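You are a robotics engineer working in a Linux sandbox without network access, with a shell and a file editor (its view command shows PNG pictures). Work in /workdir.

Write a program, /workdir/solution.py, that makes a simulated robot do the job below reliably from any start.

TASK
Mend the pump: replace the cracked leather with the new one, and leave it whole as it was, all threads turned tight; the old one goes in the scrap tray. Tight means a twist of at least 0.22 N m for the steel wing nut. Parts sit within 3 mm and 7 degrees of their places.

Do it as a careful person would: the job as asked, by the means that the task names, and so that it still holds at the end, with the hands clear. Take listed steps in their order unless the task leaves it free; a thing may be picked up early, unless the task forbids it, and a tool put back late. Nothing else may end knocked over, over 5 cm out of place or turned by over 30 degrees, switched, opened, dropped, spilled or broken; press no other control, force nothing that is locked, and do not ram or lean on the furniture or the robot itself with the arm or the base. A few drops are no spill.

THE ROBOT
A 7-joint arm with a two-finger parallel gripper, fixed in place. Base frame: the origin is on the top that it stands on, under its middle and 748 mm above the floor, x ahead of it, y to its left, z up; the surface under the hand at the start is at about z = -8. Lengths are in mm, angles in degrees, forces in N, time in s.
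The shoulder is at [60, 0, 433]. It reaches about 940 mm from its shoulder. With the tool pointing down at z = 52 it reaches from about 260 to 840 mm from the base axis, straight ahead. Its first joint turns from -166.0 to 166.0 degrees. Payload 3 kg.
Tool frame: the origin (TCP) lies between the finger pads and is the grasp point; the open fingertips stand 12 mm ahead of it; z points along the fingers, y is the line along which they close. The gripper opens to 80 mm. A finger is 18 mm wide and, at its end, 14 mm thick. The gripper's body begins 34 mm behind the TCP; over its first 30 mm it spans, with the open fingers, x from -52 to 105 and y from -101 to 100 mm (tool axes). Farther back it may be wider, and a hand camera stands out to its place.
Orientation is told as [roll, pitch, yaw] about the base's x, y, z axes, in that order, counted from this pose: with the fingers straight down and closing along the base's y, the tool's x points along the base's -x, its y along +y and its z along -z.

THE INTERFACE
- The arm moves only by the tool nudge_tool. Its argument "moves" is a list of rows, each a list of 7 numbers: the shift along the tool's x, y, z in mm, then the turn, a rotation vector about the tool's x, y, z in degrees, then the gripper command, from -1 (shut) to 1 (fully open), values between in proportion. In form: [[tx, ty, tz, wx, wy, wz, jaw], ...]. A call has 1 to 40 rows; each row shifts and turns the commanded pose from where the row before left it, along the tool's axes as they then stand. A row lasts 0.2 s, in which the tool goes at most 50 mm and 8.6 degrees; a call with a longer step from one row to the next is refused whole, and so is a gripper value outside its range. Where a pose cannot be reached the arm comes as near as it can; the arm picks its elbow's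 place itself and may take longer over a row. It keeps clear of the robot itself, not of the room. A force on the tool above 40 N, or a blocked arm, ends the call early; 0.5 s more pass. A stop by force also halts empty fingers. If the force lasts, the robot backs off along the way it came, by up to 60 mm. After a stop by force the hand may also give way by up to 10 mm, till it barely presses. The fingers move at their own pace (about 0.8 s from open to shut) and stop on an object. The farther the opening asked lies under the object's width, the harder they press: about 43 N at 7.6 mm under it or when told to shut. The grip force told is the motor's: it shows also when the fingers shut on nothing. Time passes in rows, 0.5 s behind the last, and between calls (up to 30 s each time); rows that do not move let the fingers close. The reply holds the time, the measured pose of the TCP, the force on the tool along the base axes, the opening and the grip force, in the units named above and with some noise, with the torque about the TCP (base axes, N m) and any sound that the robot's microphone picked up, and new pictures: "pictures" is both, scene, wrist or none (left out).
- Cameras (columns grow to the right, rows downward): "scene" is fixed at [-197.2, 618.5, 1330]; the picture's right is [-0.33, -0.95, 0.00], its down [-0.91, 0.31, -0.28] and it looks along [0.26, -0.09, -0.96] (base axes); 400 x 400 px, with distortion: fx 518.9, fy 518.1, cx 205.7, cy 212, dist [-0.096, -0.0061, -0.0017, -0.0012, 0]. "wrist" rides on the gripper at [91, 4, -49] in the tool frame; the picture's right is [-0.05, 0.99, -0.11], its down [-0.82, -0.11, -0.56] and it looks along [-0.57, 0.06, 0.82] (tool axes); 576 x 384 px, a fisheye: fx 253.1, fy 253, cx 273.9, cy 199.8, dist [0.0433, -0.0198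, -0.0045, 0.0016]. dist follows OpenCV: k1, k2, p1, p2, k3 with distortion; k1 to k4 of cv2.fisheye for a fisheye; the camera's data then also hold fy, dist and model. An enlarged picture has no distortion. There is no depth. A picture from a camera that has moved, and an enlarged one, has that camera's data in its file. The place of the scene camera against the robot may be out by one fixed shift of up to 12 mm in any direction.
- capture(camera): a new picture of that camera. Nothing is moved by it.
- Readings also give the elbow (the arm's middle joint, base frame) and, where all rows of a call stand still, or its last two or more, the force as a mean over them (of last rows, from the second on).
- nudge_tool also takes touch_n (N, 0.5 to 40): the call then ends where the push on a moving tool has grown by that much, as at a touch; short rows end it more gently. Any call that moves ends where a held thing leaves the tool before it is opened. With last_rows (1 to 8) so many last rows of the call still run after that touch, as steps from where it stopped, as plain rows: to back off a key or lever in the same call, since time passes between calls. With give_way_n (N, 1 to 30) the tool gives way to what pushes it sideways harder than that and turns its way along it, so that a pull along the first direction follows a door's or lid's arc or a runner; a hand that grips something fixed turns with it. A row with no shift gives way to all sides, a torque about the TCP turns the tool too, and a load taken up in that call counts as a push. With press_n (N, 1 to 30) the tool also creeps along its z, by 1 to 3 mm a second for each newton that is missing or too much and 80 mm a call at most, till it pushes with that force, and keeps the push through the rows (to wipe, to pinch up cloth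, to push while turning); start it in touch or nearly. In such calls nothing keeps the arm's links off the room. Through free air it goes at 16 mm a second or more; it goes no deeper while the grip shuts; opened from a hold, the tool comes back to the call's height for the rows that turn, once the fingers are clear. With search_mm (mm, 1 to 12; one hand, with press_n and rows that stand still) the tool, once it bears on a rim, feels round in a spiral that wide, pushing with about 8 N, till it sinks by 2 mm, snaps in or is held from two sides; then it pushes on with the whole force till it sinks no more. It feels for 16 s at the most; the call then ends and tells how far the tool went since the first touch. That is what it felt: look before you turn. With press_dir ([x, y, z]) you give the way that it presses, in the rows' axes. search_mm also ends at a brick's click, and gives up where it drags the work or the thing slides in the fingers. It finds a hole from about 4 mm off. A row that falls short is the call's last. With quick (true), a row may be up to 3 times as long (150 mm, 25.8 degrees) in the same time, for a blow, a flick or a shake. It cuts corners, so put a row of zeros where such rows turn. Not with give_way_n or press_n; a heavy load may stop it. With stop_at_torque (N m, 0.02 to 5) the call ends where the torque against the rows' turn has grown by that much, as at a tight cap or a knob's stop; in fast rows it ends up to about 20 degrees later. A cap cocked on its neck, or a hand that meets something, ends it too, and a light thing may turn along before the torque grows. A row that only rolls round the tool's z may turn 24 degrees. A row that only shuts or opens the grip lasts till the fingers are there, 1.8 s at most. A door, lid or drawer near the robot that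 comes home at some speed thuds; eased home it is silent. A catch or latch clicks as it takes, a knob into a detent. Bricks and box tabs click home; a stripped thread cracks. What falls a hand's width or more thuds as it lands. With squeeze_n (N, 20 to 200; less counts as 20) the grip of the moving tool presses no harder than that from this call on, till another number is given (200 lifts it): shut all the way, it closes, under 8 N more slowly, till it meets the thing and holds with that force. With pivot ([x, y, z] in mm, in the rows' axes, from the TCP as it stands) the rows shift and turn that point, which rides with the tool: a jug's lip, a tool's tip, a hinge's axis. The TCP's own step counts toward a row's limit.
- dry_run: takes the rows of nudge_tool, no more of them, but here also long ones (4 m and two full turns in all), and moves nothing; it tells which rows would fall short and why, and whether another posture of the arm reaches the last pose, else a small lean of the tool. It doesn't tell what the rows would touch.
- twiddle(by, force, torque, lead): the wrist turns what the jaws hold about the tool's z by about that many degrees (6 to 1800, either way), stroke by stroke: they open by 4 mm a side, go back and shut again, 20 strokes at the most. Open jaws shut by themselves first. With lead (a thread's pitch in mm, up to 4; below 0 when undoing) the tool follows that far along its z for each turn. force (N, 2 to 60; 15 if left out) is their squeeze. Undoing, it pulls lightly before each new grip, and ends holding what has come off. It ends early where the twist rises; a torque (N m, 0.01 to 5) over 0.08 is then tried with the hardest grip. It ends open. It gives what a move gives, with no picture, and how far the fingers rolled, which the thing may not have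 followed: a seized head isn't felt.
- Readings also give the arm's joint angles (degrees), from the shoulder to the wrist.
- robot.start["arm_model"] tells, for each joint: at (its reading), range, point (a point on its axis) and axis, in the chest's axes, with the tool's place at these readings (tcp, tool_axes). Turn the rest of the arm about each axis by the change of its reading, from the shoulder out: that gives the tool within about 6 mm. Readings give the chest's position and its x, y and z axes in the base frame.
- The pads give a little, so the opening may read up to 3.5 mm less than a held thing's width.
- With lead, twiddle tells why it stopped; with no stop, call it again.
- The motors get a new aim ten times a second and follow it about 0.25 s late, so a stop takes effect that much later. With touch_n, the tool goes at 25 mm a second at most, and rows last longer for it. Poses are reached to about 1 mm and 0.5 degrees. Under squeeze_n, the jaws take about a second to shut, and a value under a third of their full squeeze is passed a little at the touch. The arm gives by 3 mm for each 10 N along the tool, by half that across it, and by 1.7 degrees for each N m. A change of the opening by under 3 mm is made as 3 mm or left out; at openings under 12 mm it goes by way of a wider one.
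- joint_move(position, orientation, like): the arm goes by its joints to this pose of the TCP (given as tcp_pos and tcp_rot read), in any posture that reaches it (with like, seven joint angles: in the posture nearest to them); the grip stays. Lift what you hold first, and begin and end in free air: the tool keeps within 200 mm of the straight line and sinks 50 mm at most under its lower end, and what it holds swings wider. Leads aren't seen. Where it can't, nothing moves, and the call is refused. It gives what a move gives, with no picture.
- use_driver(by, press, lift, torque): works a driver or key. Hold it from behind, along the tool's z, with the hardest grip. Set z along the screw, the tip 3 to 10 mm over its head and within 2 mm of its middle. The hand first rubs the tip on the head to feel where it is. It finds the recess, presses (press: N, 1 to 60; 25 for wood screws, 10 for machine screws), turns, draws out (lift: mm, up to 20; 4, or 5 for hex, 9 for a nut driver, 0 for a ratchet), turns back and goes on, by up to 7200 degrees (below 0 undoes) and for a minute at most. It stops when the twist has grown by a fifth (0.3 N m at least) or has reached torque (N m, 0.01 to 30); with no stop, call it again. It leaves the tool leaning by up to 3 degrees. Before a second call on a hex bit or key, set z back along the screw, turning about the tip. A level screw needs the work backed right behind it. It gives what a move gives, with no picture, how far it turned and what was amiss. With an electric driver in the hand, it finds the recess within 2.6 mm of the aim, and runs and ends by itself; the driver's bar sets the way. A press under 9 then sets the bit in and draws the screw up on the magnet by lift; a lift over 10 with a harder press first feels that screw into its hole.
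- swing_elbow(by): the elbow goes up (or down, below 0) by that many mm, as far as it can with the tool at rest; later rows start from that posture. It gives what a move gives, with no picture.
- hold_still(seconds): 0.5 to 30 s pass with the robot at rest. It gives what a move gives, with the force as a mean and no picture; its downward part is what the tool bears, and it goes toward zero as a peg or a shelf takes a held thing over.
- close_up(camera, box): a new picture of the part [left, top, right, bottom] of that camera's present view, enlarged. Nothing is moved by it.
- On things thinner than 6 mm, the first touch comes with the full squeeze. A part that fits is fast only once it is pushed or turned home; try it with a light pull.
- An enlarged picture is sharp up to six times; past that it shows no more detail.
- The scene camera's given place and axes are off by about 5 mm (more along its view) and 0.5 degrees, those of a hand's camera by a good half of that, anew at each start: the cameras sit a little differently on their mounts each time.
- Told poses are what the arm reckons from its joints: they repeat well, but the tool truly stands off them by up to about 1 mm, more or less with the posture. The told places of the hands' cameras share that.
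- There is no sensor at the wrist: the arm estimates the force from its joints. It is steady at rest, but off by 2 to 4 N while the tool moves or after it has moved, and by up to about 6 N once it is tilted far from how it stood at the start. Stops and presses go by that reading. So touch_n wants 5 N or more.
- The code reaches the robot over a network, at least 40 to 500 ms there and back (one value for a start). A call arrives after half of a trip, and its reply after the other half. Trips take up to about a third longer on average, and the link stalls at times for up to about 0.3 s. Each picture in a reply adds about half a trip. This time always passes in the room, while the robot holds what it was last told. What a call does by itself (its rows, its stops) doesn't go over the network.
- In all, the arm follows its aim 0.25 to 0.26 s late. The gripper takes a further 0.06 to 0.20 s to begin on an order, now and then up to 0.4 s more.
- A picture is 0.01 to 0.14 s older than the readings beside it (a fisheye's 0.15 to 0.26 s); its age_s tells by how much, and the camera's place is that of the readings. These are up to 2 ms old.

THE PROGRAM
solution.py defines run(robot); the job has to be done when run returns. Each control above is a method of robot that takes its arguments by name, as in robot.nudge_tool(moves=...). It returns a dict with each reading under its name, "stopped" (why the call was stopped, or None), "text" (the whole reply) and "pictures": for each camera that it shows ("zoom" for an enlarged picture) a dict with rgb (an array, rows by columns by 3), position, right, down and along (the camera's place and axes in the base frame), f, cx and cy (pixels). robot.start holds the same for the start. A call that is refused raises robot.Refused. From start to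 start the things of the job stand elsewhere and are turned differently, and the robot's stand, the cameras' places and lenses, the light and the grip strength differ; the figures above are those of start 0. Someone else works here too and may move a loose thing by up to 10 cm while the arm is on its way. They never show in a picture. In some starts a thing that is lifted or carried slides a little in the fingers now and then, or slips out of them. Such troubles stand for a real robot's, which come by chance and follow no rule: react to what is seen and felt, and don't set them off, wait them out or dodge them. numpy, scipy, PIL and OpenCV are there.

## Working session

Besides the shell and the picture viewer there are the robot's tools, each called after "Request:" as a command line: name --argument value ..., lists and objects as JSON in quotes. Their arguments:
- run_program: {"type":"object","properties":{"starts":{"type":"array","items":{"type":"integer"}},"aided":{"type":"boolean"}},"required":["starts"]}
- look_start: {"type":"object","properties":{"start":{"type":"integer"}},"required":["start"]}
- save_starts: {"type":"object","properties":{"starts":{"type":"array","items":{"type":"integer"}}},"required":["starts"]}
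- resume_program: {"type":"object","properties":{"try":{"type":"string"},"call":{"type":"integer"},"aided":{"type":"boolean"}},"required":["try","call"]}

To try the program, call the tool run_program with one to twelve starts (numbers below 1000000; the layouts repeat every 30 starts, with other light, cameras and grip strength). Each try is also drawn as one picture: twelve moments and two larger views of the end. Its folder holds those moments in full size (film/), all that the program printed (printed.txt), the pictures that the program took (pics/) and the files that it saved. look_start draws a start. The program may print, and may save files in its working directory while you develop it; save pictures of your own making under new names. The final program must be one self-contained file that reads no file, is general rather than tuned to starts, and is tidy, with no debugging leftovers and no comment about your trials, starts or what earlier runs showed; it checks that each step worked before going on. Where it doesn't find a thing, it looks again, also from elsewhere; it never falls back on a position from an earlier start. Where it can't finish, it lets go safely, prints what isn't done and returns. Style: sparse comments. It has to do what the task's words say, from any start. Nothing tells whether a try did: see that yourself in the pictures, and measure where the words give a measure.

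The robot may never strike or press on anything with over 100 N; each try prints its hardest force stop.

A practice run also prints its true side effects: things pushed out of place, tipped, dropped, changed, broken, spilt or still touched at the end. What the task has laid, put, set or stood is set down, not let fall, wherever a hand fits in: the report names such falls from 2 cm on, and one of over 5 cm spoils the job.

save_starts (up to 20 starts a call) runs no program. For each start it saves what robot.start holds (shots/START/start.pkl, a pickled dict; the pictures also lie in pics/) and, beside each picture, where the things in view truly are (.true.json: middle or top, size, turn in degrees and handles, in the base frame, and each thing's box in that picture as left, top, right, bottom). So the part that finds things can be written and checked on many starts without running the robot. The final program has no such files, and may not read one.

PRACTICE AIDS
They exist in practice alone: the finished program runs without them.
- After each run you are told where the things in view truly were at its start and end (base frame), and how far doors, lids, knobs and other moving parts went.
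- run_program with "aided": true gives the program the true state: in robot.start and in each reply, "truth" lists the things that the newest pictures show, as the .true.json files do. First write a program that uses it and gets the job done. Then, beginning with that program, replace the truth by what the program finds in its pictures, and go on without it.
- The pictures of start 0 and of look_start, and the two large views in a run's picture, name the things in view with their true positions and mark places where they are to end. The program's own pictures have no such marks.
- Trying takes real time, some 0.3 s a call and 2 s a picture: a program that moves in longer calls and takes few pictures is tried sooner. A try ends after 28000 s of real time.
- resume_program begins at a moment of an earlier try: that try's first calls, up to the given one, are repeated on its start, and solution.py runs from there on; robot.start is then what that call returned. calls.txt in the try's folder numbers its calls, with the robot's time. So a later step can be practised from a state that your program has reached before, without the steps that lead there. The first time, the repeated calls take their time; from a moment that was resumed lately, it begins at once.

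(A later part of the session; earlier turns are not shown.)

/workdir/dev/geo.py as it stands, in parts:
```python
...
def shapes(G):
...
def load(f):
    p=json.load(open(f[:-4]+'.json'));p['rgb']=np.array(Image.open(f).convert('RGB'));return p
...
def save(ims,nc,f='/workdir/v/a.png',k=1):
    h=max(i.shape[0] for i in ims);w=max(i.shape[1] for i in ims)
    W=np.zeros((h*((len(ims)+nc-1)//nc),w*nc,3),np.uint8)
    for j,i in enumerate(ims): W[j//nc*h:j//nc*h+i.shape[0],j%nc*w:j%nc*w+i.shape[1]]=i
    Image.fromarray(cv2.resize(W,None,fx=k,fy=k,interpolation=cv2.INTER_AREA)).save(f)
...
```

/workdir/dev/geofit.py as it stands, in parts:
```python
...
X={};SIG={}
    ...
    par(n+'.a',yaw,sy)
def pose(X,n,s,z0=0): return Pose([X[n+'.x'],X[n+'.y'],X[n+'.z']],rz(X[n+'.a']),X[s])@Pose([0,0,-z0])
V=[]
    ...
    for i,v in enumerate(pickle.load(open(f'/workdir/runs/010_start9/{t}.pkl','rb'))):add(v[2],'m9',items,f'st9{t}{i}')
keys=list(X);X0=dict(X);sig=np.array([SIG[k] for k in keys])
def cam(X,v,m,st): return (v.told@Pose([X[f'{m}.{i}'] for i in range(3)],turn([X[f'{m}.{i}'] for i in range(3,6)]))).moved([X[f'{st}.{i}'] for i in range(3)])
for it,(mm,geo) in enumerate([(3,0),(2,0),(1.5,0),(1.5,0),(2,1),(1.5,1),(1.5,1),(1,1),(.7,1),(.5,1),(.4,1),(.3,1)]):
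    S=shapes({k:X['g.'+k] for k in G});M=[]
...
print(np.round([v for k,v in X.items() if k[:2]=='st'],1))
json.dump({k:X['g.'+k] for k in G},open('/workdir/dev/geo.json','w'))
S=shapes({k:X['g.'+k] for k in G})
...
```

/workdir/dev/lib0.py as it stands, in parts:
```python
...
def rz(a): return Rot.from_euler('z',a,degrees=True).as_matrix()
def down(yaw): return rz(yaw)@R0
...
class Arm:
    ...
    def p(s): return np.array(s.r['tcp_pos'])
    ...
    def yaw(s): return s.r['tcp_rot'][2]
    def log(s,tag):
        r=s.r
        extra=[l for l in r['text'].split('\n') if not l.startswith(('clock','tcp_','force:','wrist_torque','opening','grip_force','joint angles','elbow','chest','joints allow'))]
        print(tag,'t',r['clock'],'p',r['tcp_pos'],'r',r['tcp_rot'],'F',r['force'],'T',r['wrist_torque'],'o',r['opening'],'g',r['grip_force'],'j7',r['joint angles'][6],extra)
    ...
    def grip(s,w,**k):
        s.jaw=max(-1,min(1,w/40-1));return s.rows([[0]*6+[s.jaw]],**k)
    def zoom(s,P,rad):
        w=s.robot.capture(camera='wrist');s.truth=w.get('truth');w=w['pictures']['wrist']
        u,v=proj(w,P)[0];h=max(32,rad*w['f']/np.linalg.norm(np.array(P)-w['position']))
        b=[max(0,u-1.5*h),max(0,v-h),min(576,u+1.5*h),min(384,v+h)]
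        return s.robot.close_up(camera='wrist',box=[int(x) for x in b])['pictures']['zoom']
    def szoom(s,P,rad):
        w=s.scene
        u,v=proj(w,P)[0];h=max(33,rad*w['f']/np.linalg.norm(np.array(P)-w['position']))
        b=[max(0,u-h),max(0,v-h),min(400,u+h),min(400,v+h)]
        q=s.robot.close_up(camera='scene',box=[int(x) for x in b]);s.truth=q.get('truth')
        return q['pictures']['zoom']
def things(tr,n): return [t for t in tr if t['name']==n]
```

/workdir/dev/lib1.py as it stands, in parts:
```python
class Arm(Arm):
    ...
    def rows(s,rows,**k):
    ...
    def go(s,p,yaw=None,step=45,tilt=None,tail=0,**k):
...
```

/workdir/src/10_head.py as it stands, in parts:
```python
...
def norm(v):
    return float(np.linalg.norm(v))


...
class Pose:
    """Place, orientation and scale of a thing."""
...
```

View /workdir/v/a.png

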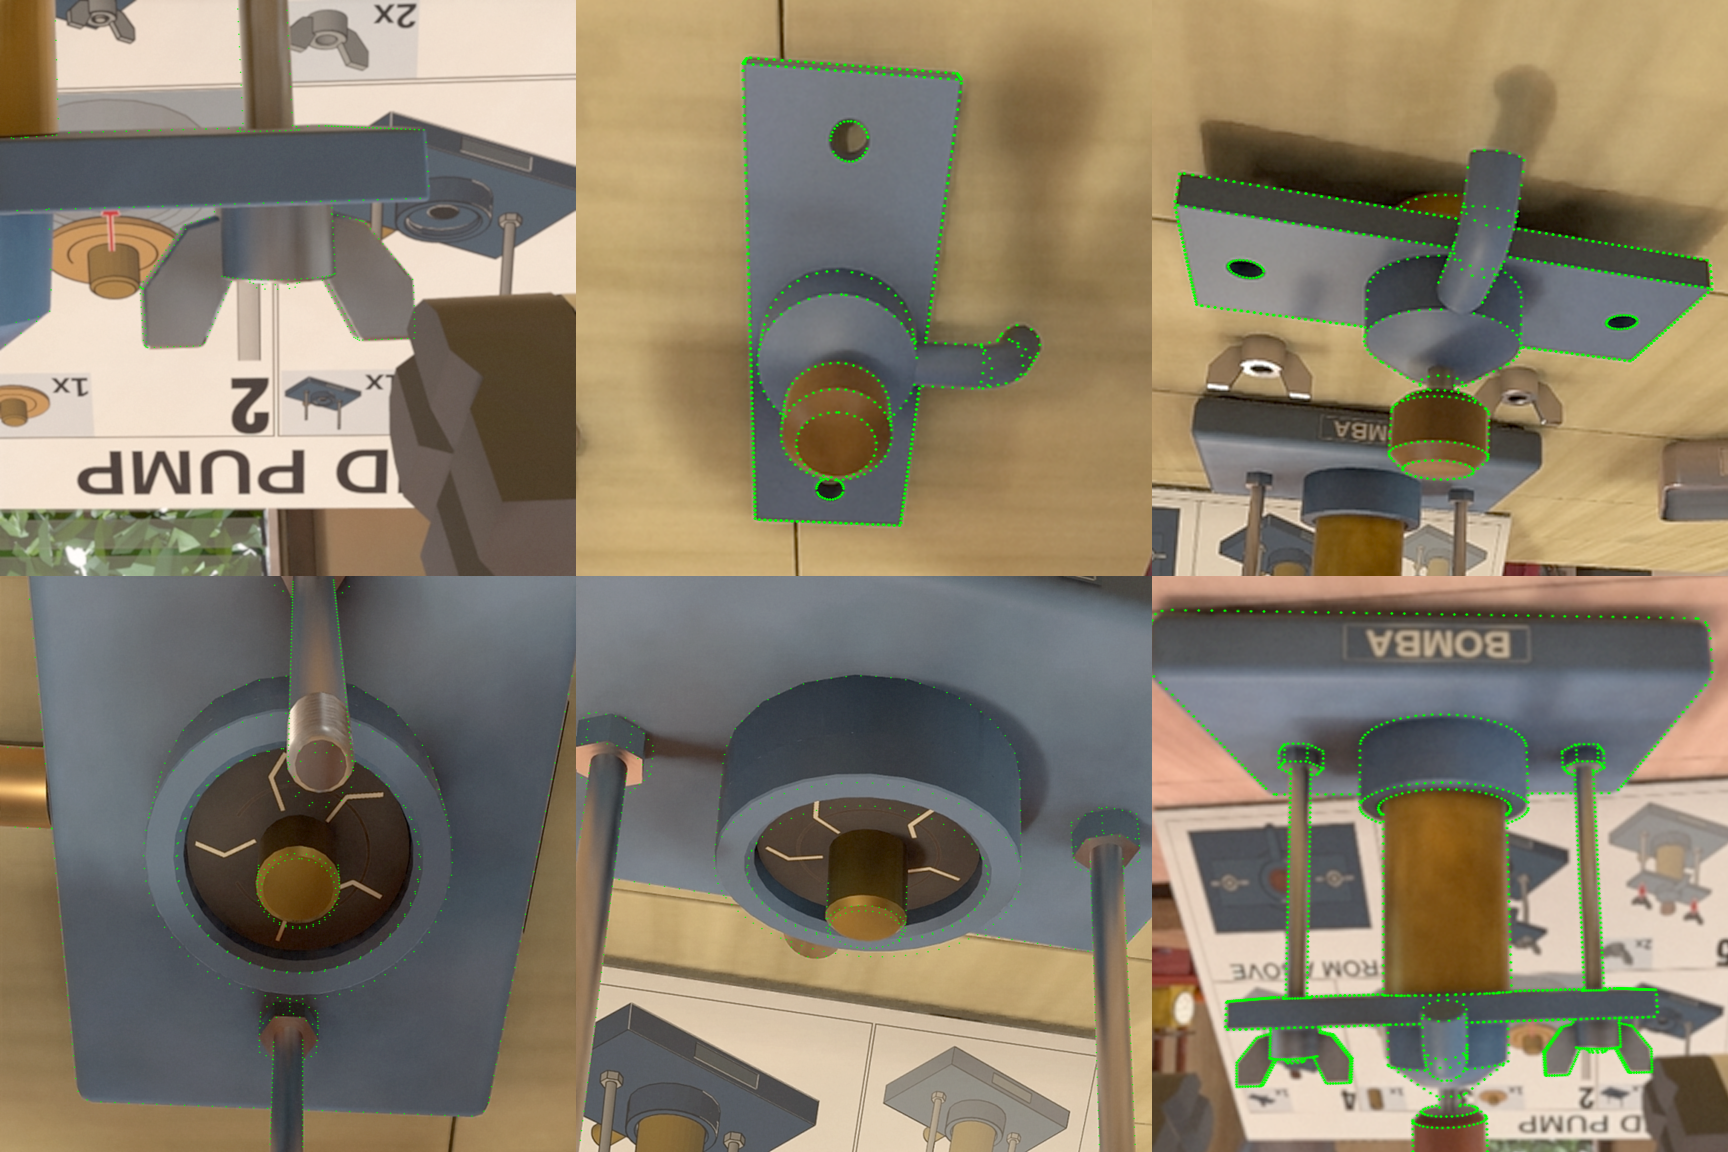

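```bash
cd /workdir/dev; python3 - <<'E'
import json
g=json.load(open('geo.json'));g.update(fz=26,sz=51,sc=27.5,si=26,sd=7,stz=147.3,fr=4,hr=8,hh=6,wc=1.8,wr=9,stc=1,pz=13,w3z=22,kz3=188);json.dump(g,open('geo.json','w'))
s=open('geofit.py').read()
s=s.replace("wh=22)","wh=22,stz=147.3,w3z=22,kz3=188,lh=4,sd=7)")
s=s.replace("def pose(X,n,s,z0=0): return Pose([X[n+'.x'],X[n+'.y'],X[n+'.z']]","def pose(X,n,s,z0=0): return Pose([X[n+'.x'],X[n+'.y'],X[n[0]+'foot.z']+X[s]*{'9l':40,'8n1':134.4,'8n2':134.4}.get(n,0)]")
open('geofit.py','w').write(s)
E
python3 geofit.py | tail -9 | head -3;  python3 geofit.py | tail -9; python3 -c "
from geo import *
ims=pickle.load(open('/tmp/ims.pkl','rb'))
save([ims[36][200:950,200:950],ims[38][100:850,200:950]],2)"
```

```text
11 27624 0.29008883477419517
{'fx': 90.0, 'fy': 60.01, 'fz': 26.11, 'fr': 6.37, 'sr': 33.9, 'sz': 52.83, 'sc': 27.67, 'si': 25.69, 'sd': 7.0, 'st': 3.85, 'stz': 147.3, 'stc': 0.78, 'pr': 9.4, 'pz': 13.79, 'py': 87.89, 'hx': 74.0, 'hy': 26.89, 'hz0': 124.0, 'hz1': 133.39, 'hole': 3.76, 'dr': 23.16, 'dz': 149.72, 'dr2': 5.85, 'dz2': 161.99, 'nk': 3.87, 'kr': 14.0, 'kz0': 167.96, 'kz1': 171.0, 'kz2': 183.85, 'kz3': 188.0, 'kr0': 10.24, 'kr3': 9.94, 'gr': 20.16, 'gr0': 17.87, 'gz': 114.0, 's1y': -42.16, 's1z': 143.4, 's2y': -51.92, 's2z': 138.45, 's3y': -57.9, 's3z': 126.92, 's0z': 143.67, 'spr': 6.58, 'br': 25.0, 'bi': 22.66, 'nr': 9.06, 'nh': 11.53, 'ni': 4.33, 'wt': 1.74, 'w1r': 13.87, 'w1z': 4.05, 'w0z': 2.23, 'w2r': 20.98, 'w2z': 13.15, 'w3r': 20.68, 'w3z': 22.0, 'w4r': 12.13, 'w5z': 11.66, 'lr': 25.0, 'lh': 4.0, 'wr': 8.87, 'wh': 22.0, 'wc': 0.55, 'hr': 7.48, 'hh': 7.63}
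{'m8.0': -0.32, 'm8.1': 2.43, 'm8.2': 1.75, 'm8.3': 0.13, 'm8.4': 0.31, 'm8.5': 0.05, 'm9.0': 0.82, 'm9.1': -1.18, 'm9.2': 3.23, 'm9.3': -0.73, 'm9.4': -0.21, 'm9.5': -0.0, 's8': 1.081, 's9': 1.068, '8foot.x': 399.49, '8foot.y': -303.74, '8foot.z': -6.49, '8foot.a': 122.98, '8head.x': 399.45, '8head.y': -303.79, '8head.z': -6.3, '8head.a': 123.03, '8barrel.x': 398.49, '8barrel.y': -304.47, '8barrel.z': -6.3, '8barrel.a': 123.0, '8n1.x': 433.64, '8n1.y': -356.43, '8n1.z': 139.0, '8n1.a': 123.55, '8n2.x': 365.18, '8n2.y': -251.14, '8n2.z': 139.0, '8n2.a': 122.78, '9foot.x': 85.43, '9foot.y': -559.01, '9foot.z': -9.03, '9foot.a': 126.04, '9bin.x': 85.56, '9bin.y': -558.72, '9bin.z': -9.0, '9bin.a': 126.0, '9b.x': 143.35, '9b.y': -331.27, '9b.z': -9.0, '9b.a': 126.0, '9head.x': 278.64, '9head.y': -418.94, '9head.z': -9.0, '9head.a': 126.07, '9n1.x': 154.25, '9n1.y': -434.69, '9n1.z': -9.0, '9n1.a': 126.05, '9l.x': 85.35, '9l.y': -559.12, '9l.z': 34.0, '9l.a': 126.0}
11 27444 0.29442318019240643
{'fx': 90.0, 'fy': 60.14, 'fz': 26.14, 'fr': 6.79, 'sr': 33.96, 'sz': 56.03, 'sc': 27.83, 'si': 26.03, 'sd': 7.0, 'st': 3.86, 'stz': 147.3, 'stc': 0.78, 'pr': 9.4, 'pz': 13.84, 'py': 87.83, 'hx': 74.0, 'hy': 26.89, 'hz0': 124.0, 'hz1': 133.39, 'hole': 3.46, 'dr': 23.15, 'dz': 149.73, 'dr2': 5.47, 'dz2': 162.21, 'nk': 3.86, 'kr': 14.01, 'kz0': 167.98, 'kz1': 170.99, 'kz2': 183.86, 'kz3': 188.0, 'kr0': 10.17, 'kr3': 9.94, 'gr': 20.07, 'gr0': 17.94, 'gz': 114.0, 's1y': -42.07, 's1z': 143.4, 's2y': -51.71, 's2z': 138.66, 's3y': -57.93, 's3z': 126.8, 's0z': 143.62, 'spr': 6.57, 'br': 25.0, 'bi': 22.72, 'nr': 9.05, 'nh': 11.54, 'ni': 4.33, 'wt': 1.75, 'w1r': 13.87, 'w1z': 4.05, 'w0z': 2.21, 'w2r': 20.98, 'w2z': 13.14, 'w3r': 20.69, 'w3z': 22.0, 'w4r': 12.16, 'w5z': 11.6, 'lr': 25.0, 'lh': 4.0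, 'wr': 8.92, 'wh': 22.0, 'wc': -0.03, 'hr': 6.71, 'hh': 7.89}
{'m8.0': -0.33, 'm8.1': 2.41, 'm8.2': 1.81, 'm8.3': 0.12, 'm8.4': 0.31, 'm8.5': 0.05, 'm9.0': 1.12, 'm9.1': -1.74, 'm9.2': 3.84, 'm9.3': -0.66, 'm9.4': -0.23, 'm9.5': -0.01, 's8': 1.081, 's9': 1.068, '8foot.x': 399.46, '8foot.y': -303.72, '8foot.z': -6.4, '8foot.a': 122.99, '8head.x': 399.46, '8head.y': -303.77, '8head.z': -6.3, '8head.a': 123.03, '8barrel.x': 398.49, '8barrel.y': -304.46, '8barrel.z': -6.3, '8barrel.a': 123.0, '8n1.x': 433.64, '8n1.y': -356.39, '8n1.z': 139.0, '8n1.a': 123.53, '8n2.x': 365.2, '8n2.y': -251.13, '8n2.z': 139.0, '8n2.a': 122.84, '9foot.x': 85.66, '9foot.y': -559.02, '9foot.z': -10.35, '9foot.a': 126.03, '9bin.x': 85.78, '9bin.y': -558.73, '9bin.z': -9.0, '9bin.a': 126.0, '9b.x': 143.51, '9b.y': -331.4, '9b.z': -9.0, '9b.a': 126.0, '9head.x': 278.83, '9head.y': -418.84, '9head.z': -9.0, '9head.a': 125.99, '9n1.x': 154.52, '9n1.y': -434.75, '9n1.z': -9.0, '9n1.a': 126.06, '9l.x': 85.58, '9l.y': -559.2, '9l.z': 34.0, '9l.a': 126.0}
[ 0.4  0.1 -0.1 -0.  -0.1 -0.1 -0.3 -0.  -0.  -0.1 -0.  -0.  -0.  -0.
 -0.   0.  -0.   0.1  0.   0.1  0.2  0.1 -0.   0.  -0.   0.   0.  -0.
 -0.   0.1 -0.  -0.  -0.   0.   0.  -0.   0.   0.  -0.  -0.1 -0.1 -0.
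  0.1  0.1 -0.1  0.  -0.   0.  -0.  -0.   0.  -0.  -0.  -0.   0.1 -0.1
  0.   0.1  0.   0.  -0.  -0.  -0.   0.  -0.   0.  -0.   0.  -0.  -0.1
  0.   0.   0.1 -0.  -0.  -0.   0.  -0.1 -0.1  0.   0.   0.  -0.   0. ]
```

View /workdir/v/a.png

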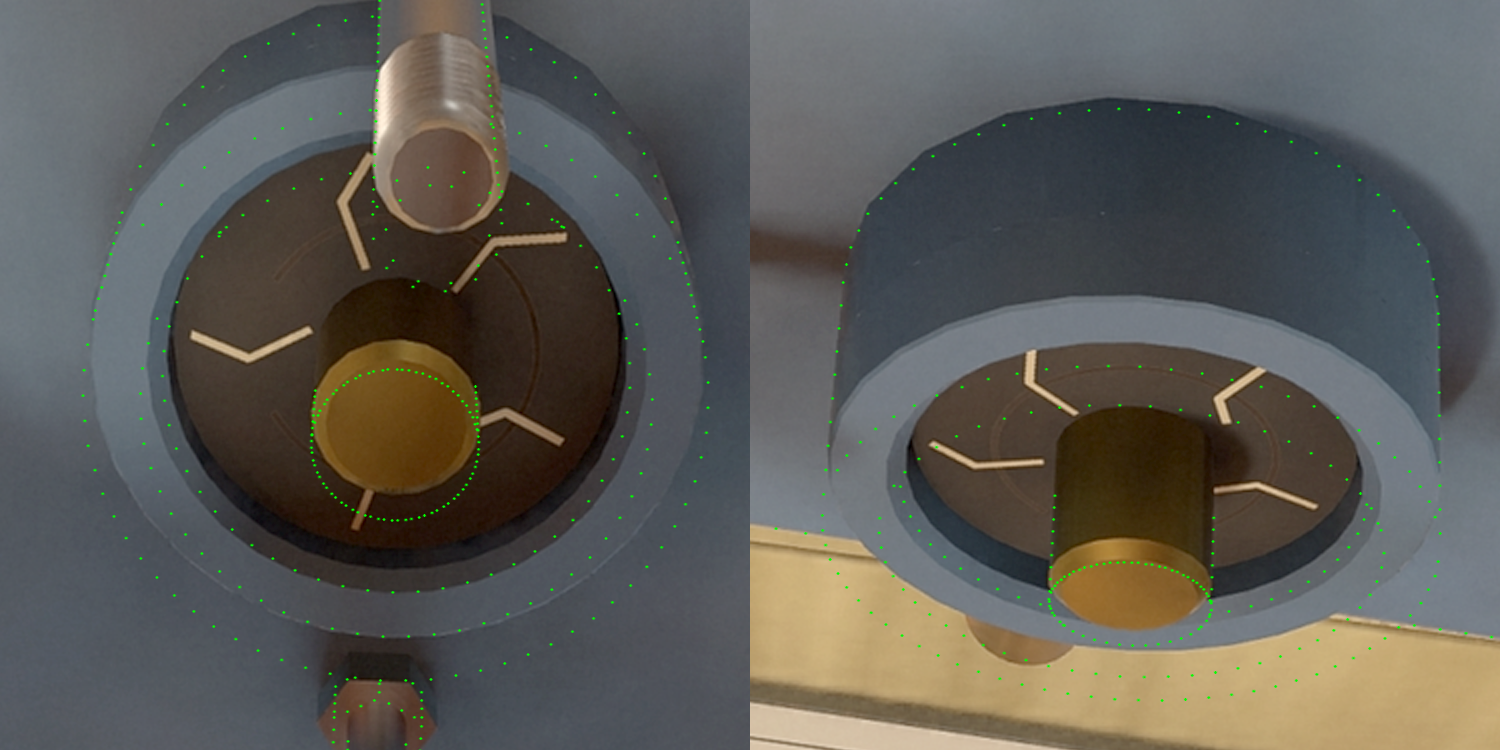

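```bash
cd /workdir/dev; python3 - <<'E'
import json
g=json.load(open('geo.json'));g.update(fz=25,sz=50,sc=28,si=26,sd=2,stz=147.3,fr=4,hr=8,hh=6,wc=1.6,wr=9,stc=1,pz=13,hole=5,dr2=6,dz2=162);json.dump(g,open('geo.json','w'))
s=open('geofit.py').read()
s=s.replace(",sd=7)",")").replace("keys=list(X);X0=dict(X)","X0=dict(X);X.update({'m8.1':2.4,'m8.2':1.7,'m8.4':.3,'m9.1':2.6,'m9.2':1.5});keys=list(X)").replace("[(3,0),(2,0),(1.5,0),(1.5,0),(2,1),(1.5,1),(1.5,1),(1,1)","[(1.5,0),(1.5,0),(1,0),(1,0),(1,0),(1,0),(1,1),(1,1),(1,1),(.7,1)")
open('geofit.py','w').write(s)
E
python3 geofit.py | tail -9 | head -3; python3 -c "
from geo import *
ims=pickle.load(open('/tmp/ims.pkl','rb'))
save([ims[36][200:950,200:950],ims[38][100:850,200:950]],2,k=0.7)"
```

```text
13 27890 0.16953209134640387
{'fx': 90.0, 'fy': 59.93, 'fz': 26.16, 'fr': 5.57, 'sr': 33.97, 'sz': 49.81, 'sc': 27.57, 'si': 25.53, 'sd': 1.9, 'st': 3.83, 'stz': 147.3, 'stc': 0.85, 'pr': 9.38, 'pz': 14.29, 'py': 87.87, 'hx': 74.0, 'hy': 26.87, 'hz0': 124.0, 'hz1': 133.47, 'hole': 4.92, 'dr': 23.1, 'dz': 149.83, 'dr2': 5.55, 'dz2': 161.99, 'nk': 3.96, 'kr': 13.97, 'kz0': 167.87, 'kz1': 171.09, 'kz2': 183.89, 'kz3': 188.0, 'kr0': 10.38, 'kr3': 9.94, 'gr': 20.01, 'gr0': 18.55, 'gz': 114.0, 's1y': -42.31, 's1z': 143.9, 's2y': -51.96, 's2z': 138.9, 's3y': -57.94, 's3z': 127.25, 's0z': 143.79, 'spr': 6.54, 'br': 25.0, 'bi': 22.64, 'nr': 9.04, 'nh': 11.58, 'ni': 4.35, 'wt': 1.87, 'w1r': 13.82, 'w1z': 4.18, 'w0z': 2.21, 'w2r': 20.87, 'w2z': 13.13, 'w3r': 20.72, 'w3z': 22.0, 'w4r': 12.36, 'w5z': 11.63, 'lr': 25.0, 'lh': 4.0, 'wr': 8.98, 'wh': 22.0, 'wc': 1.57, 'hr': 8.93, 'hh': 6.77}
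{'m8.0': -0.31, 'm8.1': 2.44, 'm8.2': 2.07, 'm8.3': 0.09, 'm8.4': 0.29, 'm8.5': 0.05, 'm9.0': 0.27, 'm9.1': 3.29, 'm9.2': 2.9, 'm9.3': -0.09, 'm9.4': -0.15, 'm9.5': 0.05, 's8': 1.08, 's9': 1.072, '8foot.x': 399.54, '8foot.y': -303.63, '8foot.z': -6.22, '8foot.a': 122.99, '8head.x': 399.46, '8head.y': -303.68, '8head.z': -6.3, '8head.a': 123.02, '8barrel.x': 398.46, '8barrel.y': -304.4, '8barrel.z': -6.3, '8barrel.a': 123.0, '8n1.x': 433.62, '8n1.y': -356.26, '8n1.z': 139.0, '8n1.a': 123.07, '8n2.x': 365.28, '8n2.y': -251.12, '8n2.z': 139.0, '8n2.a': 122.92, '9foot.x': 85.12, '9foot.y': -559.12, '9foot.z': -9.31, '9foot.a': 126.02, '9bin.x': 85.19, '9bin.y': -558.79, '9bin.z': -9.0, '9bin.a': 126.0, '9b.x': 142.84, '9b.y': -331.68, '9b.z': -9.0, '9b.a': 126.0, '9head.x': 278.39, '9head.y': -419.12, '9head.z': -9.0, '9head.a': 125.94, '9n1.x': 154.23, '9n1.y': -434.36, '9n1.z': -9.0, '9n1.a': 125.97, '9l.x': 84.97, '9l.y': -559.15, '9l.z': 34.0, '9l.a': 126.0}
```

View /workdir/v/a.png

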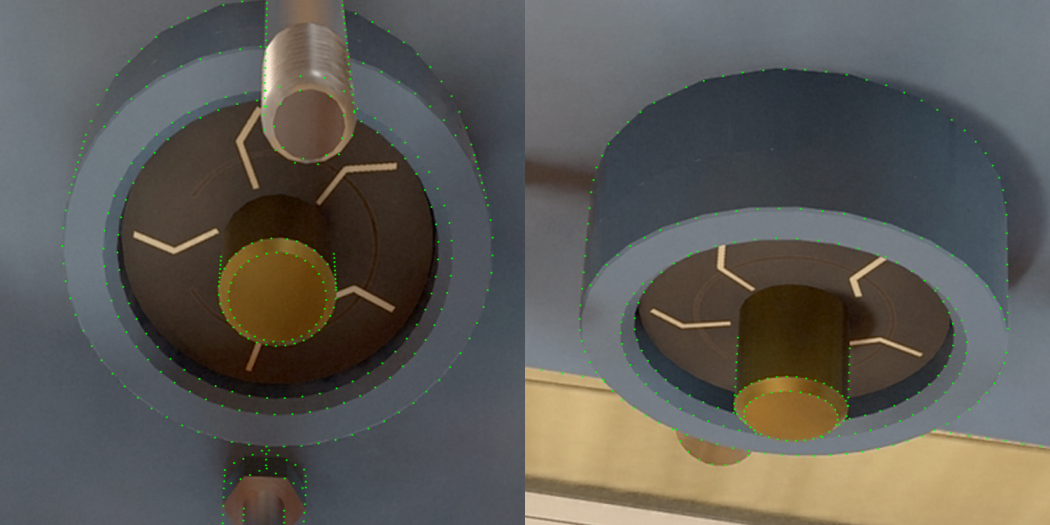

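```bash
cd /workdir
cat > dev/e7.py <<'E'
def run(robot):
    a=Arm(robot);a.scene=robot.capture(camera='scene')['pictures']['scene']
    c=np.array([85.1,-559.4,0]);yaw=126;s=1.072;zt=-9.2;Rp=rz(yaw);hy=yaw+143
    def state(name,n):
        t=robot.capture(camera='wrist')['truth']+robot.capture(camera='scene')['truth']
        if not things(t,name): print('    none',name);return None
        q=min(things(t,name),key=lambda t:np.linalg.norm(t['centre']-n))
        print('    ',name,q['centre'],q['yaw'],q['tilt'],q['foot_top_z'])
        return q
    def snap(tag,P,rad):
        pickle.dump((a.r['tcp_pos'],a.r['tcp_rot'],a.r['opening'],a.zoom(P,rad),a.truth),open(tag+'.pkl','wb'))
    def pick(P,z,y,w):
        a.go([*P[:2],280],y);a.grip(w+12);a.go([*P[:2],z+110],y);a.go([*P[:2],z+25],y,touch_n=8);a.log(' above');a.go([*P[:2],z],y,touch_n=8);a.grip(0,squeeze_n=100);a.log('pick')
        a.go([*P[:2],z+20],y,step=3);a.go([*P[:2],280],y,step=15)
    def put(tag,P,z,y,w,rad):
        a.go([*P[:2],280],y);a.go([*P[:2],max(z+40,170)],y);a.go([*P[:2],z+32],y,touch_n=8);snap(tag,a.p-[0,0,rad*0.5],rad);a.go([*P[:2],z-4],y,step=2,touch_n=7);a.log('put %.1f'%z);a.grip(w+12);a.go([*P[:2],z+110],y,step=15);snap(tag+'_after',[*P[:2],z-rad/2],rad)
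    zl=zt+62*s+1
    pick(c,zl,hy,19);put('old',[264,-738],-5+22*s+1,hy+30,19,50);state('cracked leather',a.p);a.go([*a.p[:2],280])
    a.go([*c[:2],300],hy)
    pick([-58,-284],22*s+1,hy,19);put('new',c,zl,hy,19,50);state('new leather',a.p);a.go([*a.p[:2],280])
    pick([142.8,-331.7],zt+80*s-2,hy,54);put('barrel',c,zt+124*s-2,hy,54,100);state('brass pump barrel',a.p);a.go([*a.p[:2],280])
    pick([278.4,-419.1],zt+68*s,hy,30);put('head',c,zt+178*s,hy,30,110);state('blue pump head',a.p);a.go([*a.p[:2],280])
    n=c+Rp@[58*s,0,0]
    pick([154.2,-434.4],zt+18,yaw+180,19)
    a.go([*n[:2],200],yaw+250);a.go([*n[:2],zt+147.3*s+18+8],yaw+250);snap('nut',a.p-[0,0,20],35)
    a.log('hover')
E
cat dev/lib0.py dev/lib1.py dev/e7.py > solution.py
```

```text
(no output)
```

Request:
resume_program --try "runs/010_start9" --call 246 --aided true

```text
start 9: the program ran to its end; ended at 678 s after 98 calls; force stops 1, the hardest at 40 N; side effects: pp nut is still touched; picture: runs/011_start9/film.png
truly, at the start (base frame, mm): hand pump foot middle [73.0, -569.0, 70.0], turned 126.0 degrees; new leather middle [-58.0, -284.0, 12.0], turned 128.0 degrees; brass pump barrel middle [85.0, -560.0, 81.0], turned 126.0 degrees; blue pump head middle [101.0, -548.0, 151.0], turned 126.0 degrees; steel wing nut middle [121.0, -610.0, 147.0], turned 126.0 degrees; steel wing nut middle [48.0, -509.0, 147.0], turned 126.0 degrees; scrap top [264.0, -738.0, -5.0], turned 152.0 degrees
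truly, at the end (base frame, mm): hand pump foot middle [73.0, -569.0, 70.0], turned 126.0 degrees; new leather middle [85.0, -560.0, 46.0], turned 133.0 degrees; brass pump barrel middle [85.0, -560.0, 81.0], turned 124.0 degrees; blue pump head middle [101.0, -549.0, 151.0], turned 126.0 degrees; steel wing nut middle [224.0, -532.0, 3.0], turned 126.0 degrees; steel wing nut middle [49.0, -509.0, 169.0], turned -164.0 degrees; cracked leather middle [264.0, -738.0, 7.0], turned 156.0 degrees; scrap top [264.0, -738.0, -5.0], turned 152.0 degrees; hand pump leaflet middle [-162.0, -657.0, 123.0], turned 124.0 degrees; spares board middle [-58.0, -284.0, -4.0], turned 128.0 degrees; scrap tray middle [264.0, -738.0, 6.0], turned 152.0 degrees
0.19, 0.23] o 15.8 g 42.0 j7 -115.3 ['mean force: [-0.44, -1.88, 1.67]', 'stops so far: 1, the hardest at 40 N']
put 58.3 t 568.9 p [85.1, -559.2, 63.6] r [0.0, 0.2, -91.1] F [0.2, -1.5, 0.4] T [0.11, -0.09, 0.23] o 15.8 g 41.5 j7 -23.3 ['stops so far: 1, the hardest at 40 N', "stopped in row 17: the force on the tool changed by as much as was asked; the commanded pose now lies on the row's line, as far along as the tool got"]
     new leather [85.0, -560.0, 46.0] 133.0 0 [34.0, 57.0]
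 above t 586.0 p [143.2, -332.0, 99.2] r [0.1, 0.2, -90.9] F [-0.2, -1.5, 0.7] T [0.16, 0.02, 0.3] o 65.7 g 0.0 j7 -23.9 ['stops so far: 1, the hardest at 40 N']
pick t 589.7 p [142.8, -331.6, 74.9] r [0.0, 0.1, -91.0] F [0.2, -2.0, 0.3] T [0.06, -0.14, 0.09] o 52.7 g 42.2 j7 -27.1 ['mean force: [0.25, -1.84, 0.69]', 'stops so far: 1, the hardest at 40 N']
put 121.7 t 607.5 p [85.1, -559.3, 121.7] r [0.0, 0.0, -90.9] F [0.1, 0.2, -1.5] T [0.1, -0.1, 0.32] o 52.7 g 42.2 j7 -23.2 ['stops so far: 1, the hardest at 40 N', "stopped in row 18: the force on the tool changed by as much as was asked; the commanded pose now lies on the row's line, as far along as the tool got"]
     brass pump barrel [85.0, -560.0, 81.0] 124.0 0 [38.0, 124.0]
 above t 625.9 p [278.0, -418.6, 89.1] r [0.0, 0.0, -91.0] F [0.5, -2.3, 1.0] T [0.29, -0.14, 0.15] o 41.8 g 0.2 j7 -1.4 ['stops so far: 1, the hardest at 40 N']
pick t 629.6 p [279.2, -418.4, 63.9] r [0.0, 0.0, -90.9] F [-1.0, -0.9, 1.8] T [0.12, -0.21, 0.24] o 30.0 g 41.9 j7 -3.6 ['mean force: [-0.8, -0.88, 1.86]', 'stops so far: 1, the hardest at 40 N']
put 181.6 t 646.1 p [85.6, -559.2, 181.7] r [0.1, 0.0, -90.7] F [-0.4, -1.5, -1.7] T [0.21, -0.1, 0.13] o 30.0 g 42.0 j7 -19.4 ['stops so far: 1, the hardest at 40 N', "stopped in row 18: the force on the tool changed by as much as was asked; the commanded pose now lies on the row's line, as far along as the tool got"]
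     blue pump head [101.0, -549.0, 151.0] 126.0 0 [109.0, 193.0]
 above t 663.0 p [154.6, -433.8, 34.0] r [0.1, 0.1, -54.1] F [-0.1, -1.0, 0.9] T [0.23, -0.24, 0.2] o 31.1 g 0.0 j7 -62.8 ['stops so far: 1, the hardest at 40 N']
pick t 666.4 p [154.5, -434.0, 8.9] r [0.1, 0.1, -54.1] F [0.1, 0.2, 1.1] T [-0.01, -0.25, 0.2] o 18.3 g 41.7 j7 -64.7 ['mean force: [-0.08, 0.13, 1.09]', 'stops so far: 1, the hardest at 40 N']
hover t 676.8 p [48.9, -509.6, 174.5] r [-0.1, 0.1, 15.9] F [0.3, 0.2, 0.2] T [-0.12, 0.04, 0.25] o 18.3 g 41.9 j7 -127.0 ['stops so far: 1, the hardest at 40 N']
```

```bash
cd /workdir; d=$(ls -d runs/* | tail -1);  head -c -2400 $d/printed.txt | cut -c1-110 ; echo; echo $d; tail -3 $d/calls.txt; python3 - <<E
import pickle,numpy as np
from PIL import Image
im=[pickle.load(open('$d/'+t+'.pkl','rb'))[3]['rgb'] for t in('old','new','barrel','head','nut','head_after')]
Image.fromarray(np.vstack([np.hstack(im[:3]),np.hstack(im[3:])])).resize((1440,960)).save('v/a.png')
E
```

```text
 above t 496.8 p [84.9, -559.9, 83.4] r [0.1, 0.0, -91.0] F [-1.7, -1.1, 1.2] T [0.09, -0.2, 0.18] o 31.5 g 0.
pick t 500.2 p [85.1, -559.5, 58.3] r [0.1, 0.0, -91.0] F [-1.3, -1.5, 0.8] T [0.25, -0.2, 0.2] o 15.8 g 42.1 
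put 19.6 t 522.7 p [263.5, -739.2, 19.7] r [0.0, 0.0, -61.2] F [-0.7, -2.4, 2.5] T [0.21, -0.2, 0.2] o 15.8 g 
     cracked leather [264.0, -738.0, 7.0] 156.0 0 [-5.0, 19.0]
 above t 544.8 p [-58.3, -284.6, 49.3] r [-0.4, -0.1, -91.0] F [-1.9, -1.1, 0.4] T [0.06, -0.27, 0.09] o 30.9 
pick t 548.0 p [-58.3, -283.2, 24.5] r [0.2, -0.2, -91.0] F [-0.5, -1.9, 1.8] T [0.01, -0.19, 0.23] o 15.8 g 4

runs/011_start9
342 676.8 s nudge_tool
343 677.2 s capture
344 677.8 s close_up
```

View /workdir/v/a.png

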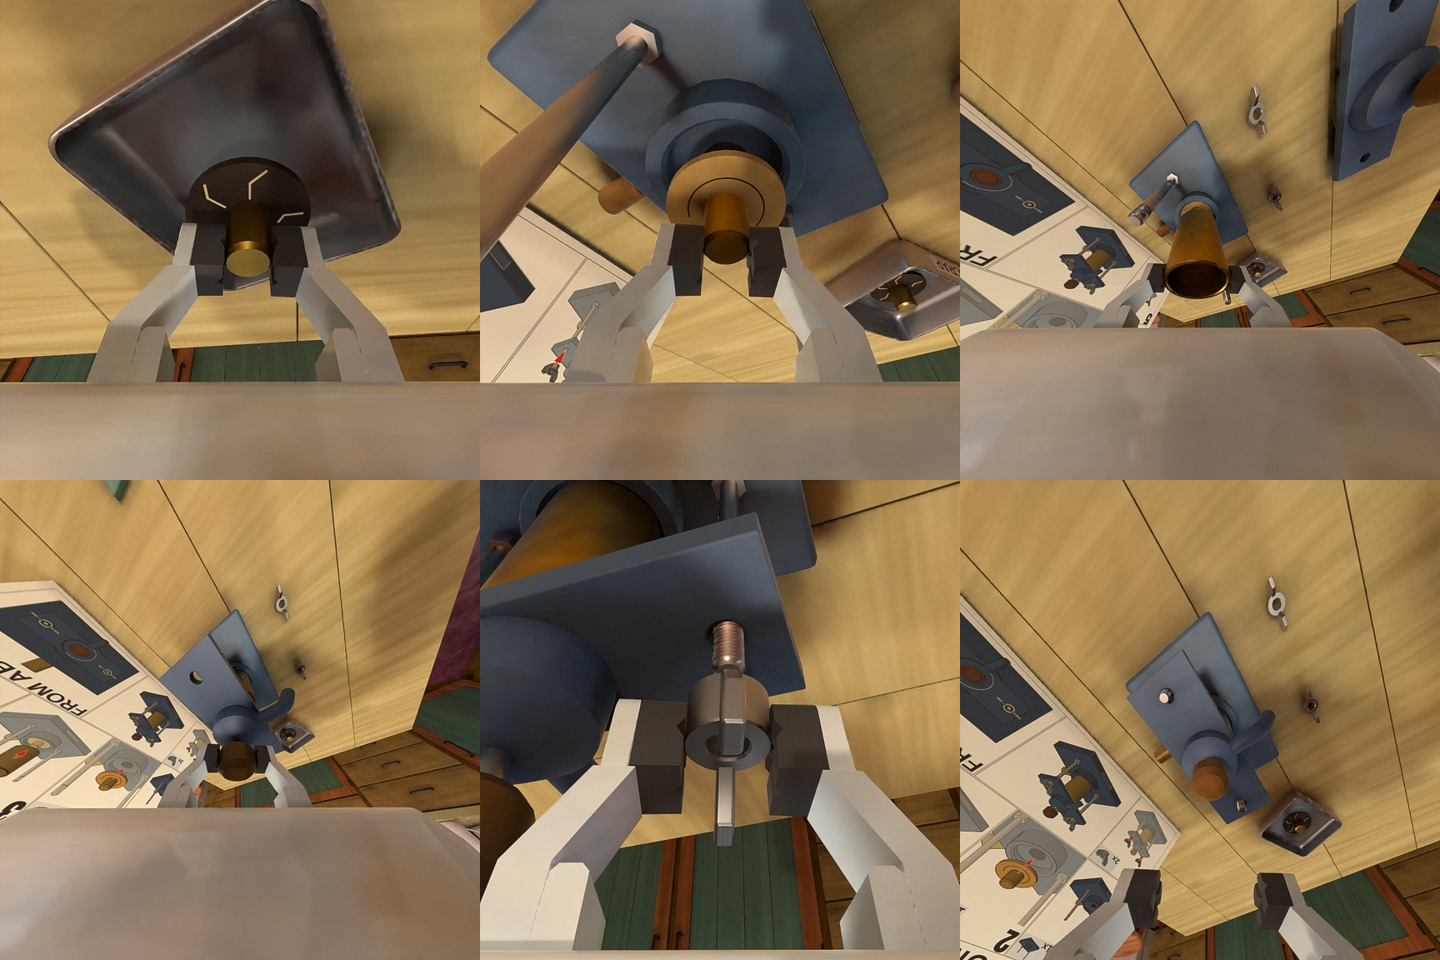

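```bash
cd /workdir; sed -i "s/'joints allow'))/'joints allow','stops so far'))/" dev/lib0.py
cat > dev/e8.py <<'E'
def run(robot):
    a=Arm(robot)
    c=np.array([85.1,-559.4,0]);yaw=126;s=1.072;zt=-9.2;Rp=rz(yaw);n=c+Rp@[58*s,0,0];n[2]=150
    def state(tag):
        t=robot.capture(camera='wrist')['truth'];r=a.r
        q=min(things(t,'steel wing nut'),key=lambda t:np.linalg.norm(t['centre']-n))
        extra=[l[:150] if 'row\'s line' not in l else 'touch' for l in r['text'].split('\n') if not l.startswith(('clock','tcp_','force:','wrist_torque','opening','grip_force','joint','elbow','chest','mean force','stops so'))]
        print(tag,np.round(a.p-[*n[:2],0],1),'hand %.0f'%a.yaw,'nut',q['yaw'],q['tilt'],q['foot_top_z'][0],'Tz',r['wrist_torque'][2],'F',r['force'],'o',r['opening'],extra)
    z=zt+147.3*s+18;y=yaw+250
    for off in((0,0),(1,0),(-1,0),(0,1),(0,-1),(2,0),(-2,0),(0,2),(0,-2),(0,0)):
        a.go([*(n[:2]+off),z+4],y);a.go([*(n[:2]+off),z+3],y)
        a.go([*(n[:2]+off),z-10],y,step=1,touch_n=6);state(str(off))
    for i in range(8):
        a.rows([[0,0,0.09,0,0,22.5,-1]],press_n=5);state('turn')
    a.rows([[0,0,-1,0,0,0,-1]]*5,touch_n=8);state('pull')
E
cat dev/lib0.py dev/lib1.py dev/e8.py > solution.py
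```

```text
(no output)
```

Request:
resume_program --try "runs/011_start9" --call 344 --aided true

```text
start 9: the program ran to its end; ended at 750 s after 58 calls; force stops 0; side effects: pp nut is still touched; picture: runs/012_start9/film.png
truly, at the start (base frame, mm): hand pump foot middle [73.0, -569.0, 70.0], turned 126.0 degrees; new leather middle [-58.0, -284.0, 12.0], turned 128.0 degrees; brass pump barrel middle [85.0, -560.0, 81.0], turned 126.0 degrees; blue pump head middle [101.0, -548.0, 151.0], turned 126.0 degrees; steel wing nut middle [121.0, -610.0, 147.0], turned 126.0 degrees; steel wing nut middle [48.0, -509.0, 147.0], turned 126.0 degrees; scrap top [264.0, -738.0, -5.0], turned 152.0 degrees
truly, at the end (base frame, mm): hand pump foot middle [72.0, -568.0, 70.0], turned 126.0 degrees; new leather middle [85.0, -560.0, 46.0], turned 128.0 degrees; brass pump barrel middle [85.0, -559.0, 81.0], turned 123.0 degrees; blue pump head middle [101.0, -548.0, 151.0], turned 126.0 degrees; steel wing nut middle [224.0, -532.0, 3.0], turned 126.0 degrees; steel wing nut middle [48.0, -509.0, 153.0], turned 14.0 degrees; cracked leather middle [264.0, -738.0, 7.0], turned 156.0 degrees; scrap top [264.0, -738.0, -5.0], turned 152.0 degrees; hand pump leaflet middle [-162.0, -657.0, 123.0], turned 124.0 degrees; spares board middle [-58.0, -284.0, -4.0], turned 128.0 degrees; scrap tray middle [264.0, -738.0, 6.0], turned 152.0 degrees
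(0, 0) [-1.0e-01 -1.0e-01  1.6e+02] hand 16 nut -164.0 0 142.0 Tz 0.2 F [0.6, -0.8, 2.1] o 18.3 ['touch']
(1, 0) [  0.3   0.4 160.1] hand 16 nut -166.0 0 142.0 Tz 0.24 F [-2.5, -1.4, 1.7] o 18.3 ['touch']
(-1, 0) [ -0.8  -0.3 166.3] hand 16 nut -166.0 0 148.0 Tz 0.27 F [0.7, -1.8, 2.1] o 18.3 ['touch']
(0, 1) [  0.3   0.6 160.7] hand 16 nut -166.0 0 142.0 Tz 0.14 F [1.5, -4.0, 0.5] o 18.3 ['touch']
(0, -1) [  0.   -1.1 167.5] hand 16 nut -166.0 0 148.0 Tz 0.18 F [-0.2, -2.3, 1.3] o 18.1 ['touch']
(2, 0) [  1.9  -0.4 167.6] hand 16 nut -166.0 0 148.0 Tz 0.17 F [-0.5, -2.1, 1.1] o 18.1 ['touch']
(-2, 0) [ -1.2   0.3 167.3] hand 16 nut -166.0 0 148.0 Tz 0.23 F [-0.5, -1.5, 2.1] o 18.1 ['touch']
(0, 2) [  0.5   0.9 161.3] hand 16 nut -166.0 0 142.0 Tz 0.2 F [-0.6, -5.3, 0.8] o 18.1 ['touch']
(0, -2) [  0.5  -2.7 168.3] hand 16 nut -166.0 0 149.0 Tz 0.13 F [0.5, -2.1, 0.3] o 18.1 ['touch']
(0, 0) [  0.5  -0.  167. ] hand 16 nut -166.0 0 148.0 Tz 0.32 F [0.3, -2.0, 1.6] o 18.1 ['touch']
turn [  0.3   0.2 165.6] hand -6 nut 172.0 0 146.0 Tz 0.15 F [-0.7, -2.1, -1.1] o 18.1 []
turn [  0.    0.3 162.2] hand -29 nut 149.0 0 143.0 Tz 0.17 F [0.1, -0.6, 2.3] o 18.1 []
turn [1.000e-01 1.000e-01 1.617e+02] hand -51 nut 127.0 0 142.0 Tz 0.18 F [1.0, -1.9, 2.3] o 18.1 []
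turn [-1.000e-01 -0.000e+00  1.616e+02] hand -74 nut 104.0 0 142.0 Tz 0.24 F [-0.5, 0.3, 2.3] o 18.1 []
turn [ -0.3  -0.  161.5] hand -97 nut 82.0 0 142.0 Tz 0.25 F [-1.6, 0.0, 5.2] o 18.1 []
turn [ -0.4  -0.  161.4] hand -119 nut 59.0 0 142.0 Tz 0.07 F [-3.7, -0.1, 4.6] o 18.1 []
turn [ -0.4   0.4 161.4] hand -142 nut 37.0 0 142.0 Tz 0.16 F [-2.7, 0.6, 3.1] o 18.1 []
turn [ -0.4   0.6 161.3] hand -164 nut 14.0 0 142.0 Tz 0.4 F [-2.9, 2.7, 6.3] o 18.1 []
pull [ -0.4   0.6 161.3] hand -164 nut 14.0 0 142.0 Tz 0.37 F [-0.9, -0.7, 0.3] o 18.1 ['touch']
```

```bash
cd /workdir
cat > dev/e9.py <<'E'
def run(robot):
    a=Arm(robot);tr=robot.start['truth'];a.scene=robot.start['pictures']['scene']
    L=things(tr,'new leather')[0];P=np.array([*L['centre'][:2],L['foot_top_z'][1]+1])
    az=np.degrees(np.arctan2(P[1],P[0]-60));print('P',P,'az',az,np.hypot(P[0]-60,P[1]))
    out=rz(az)@[1,0,0]
    a.go([*a.p[:2],400]);H=np.array([60,0,350])+out*330;a.go(H,az);a.grip(32);a.log('pre')
    for dy in(-90,0,45,90,135,180):
        R=down(az+dy)
        w=Rot.from_matrix(a.cR.T@R).as_rotvec(degrees=True)
        if dy==180:w=np.array([0,0,-180.])
        rows=[[0,0,0,*w,a.jaw],[*(R.T@(P+[0,0,100]-a.cp)),0,0,0,a.jaw],[0,0,100,0,0,0,a.jaw]]
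        r=robot.dry_run(moves=[[float(x) for x in q] for q in rows]);print(dy,r['text'][:420], list(r) if dy==0 else '')
    a.szoom(P,220)
E
cat dev/lib0.py dev/lib1.py dev/e9.py > solution.py
```

```text
(no output)
```

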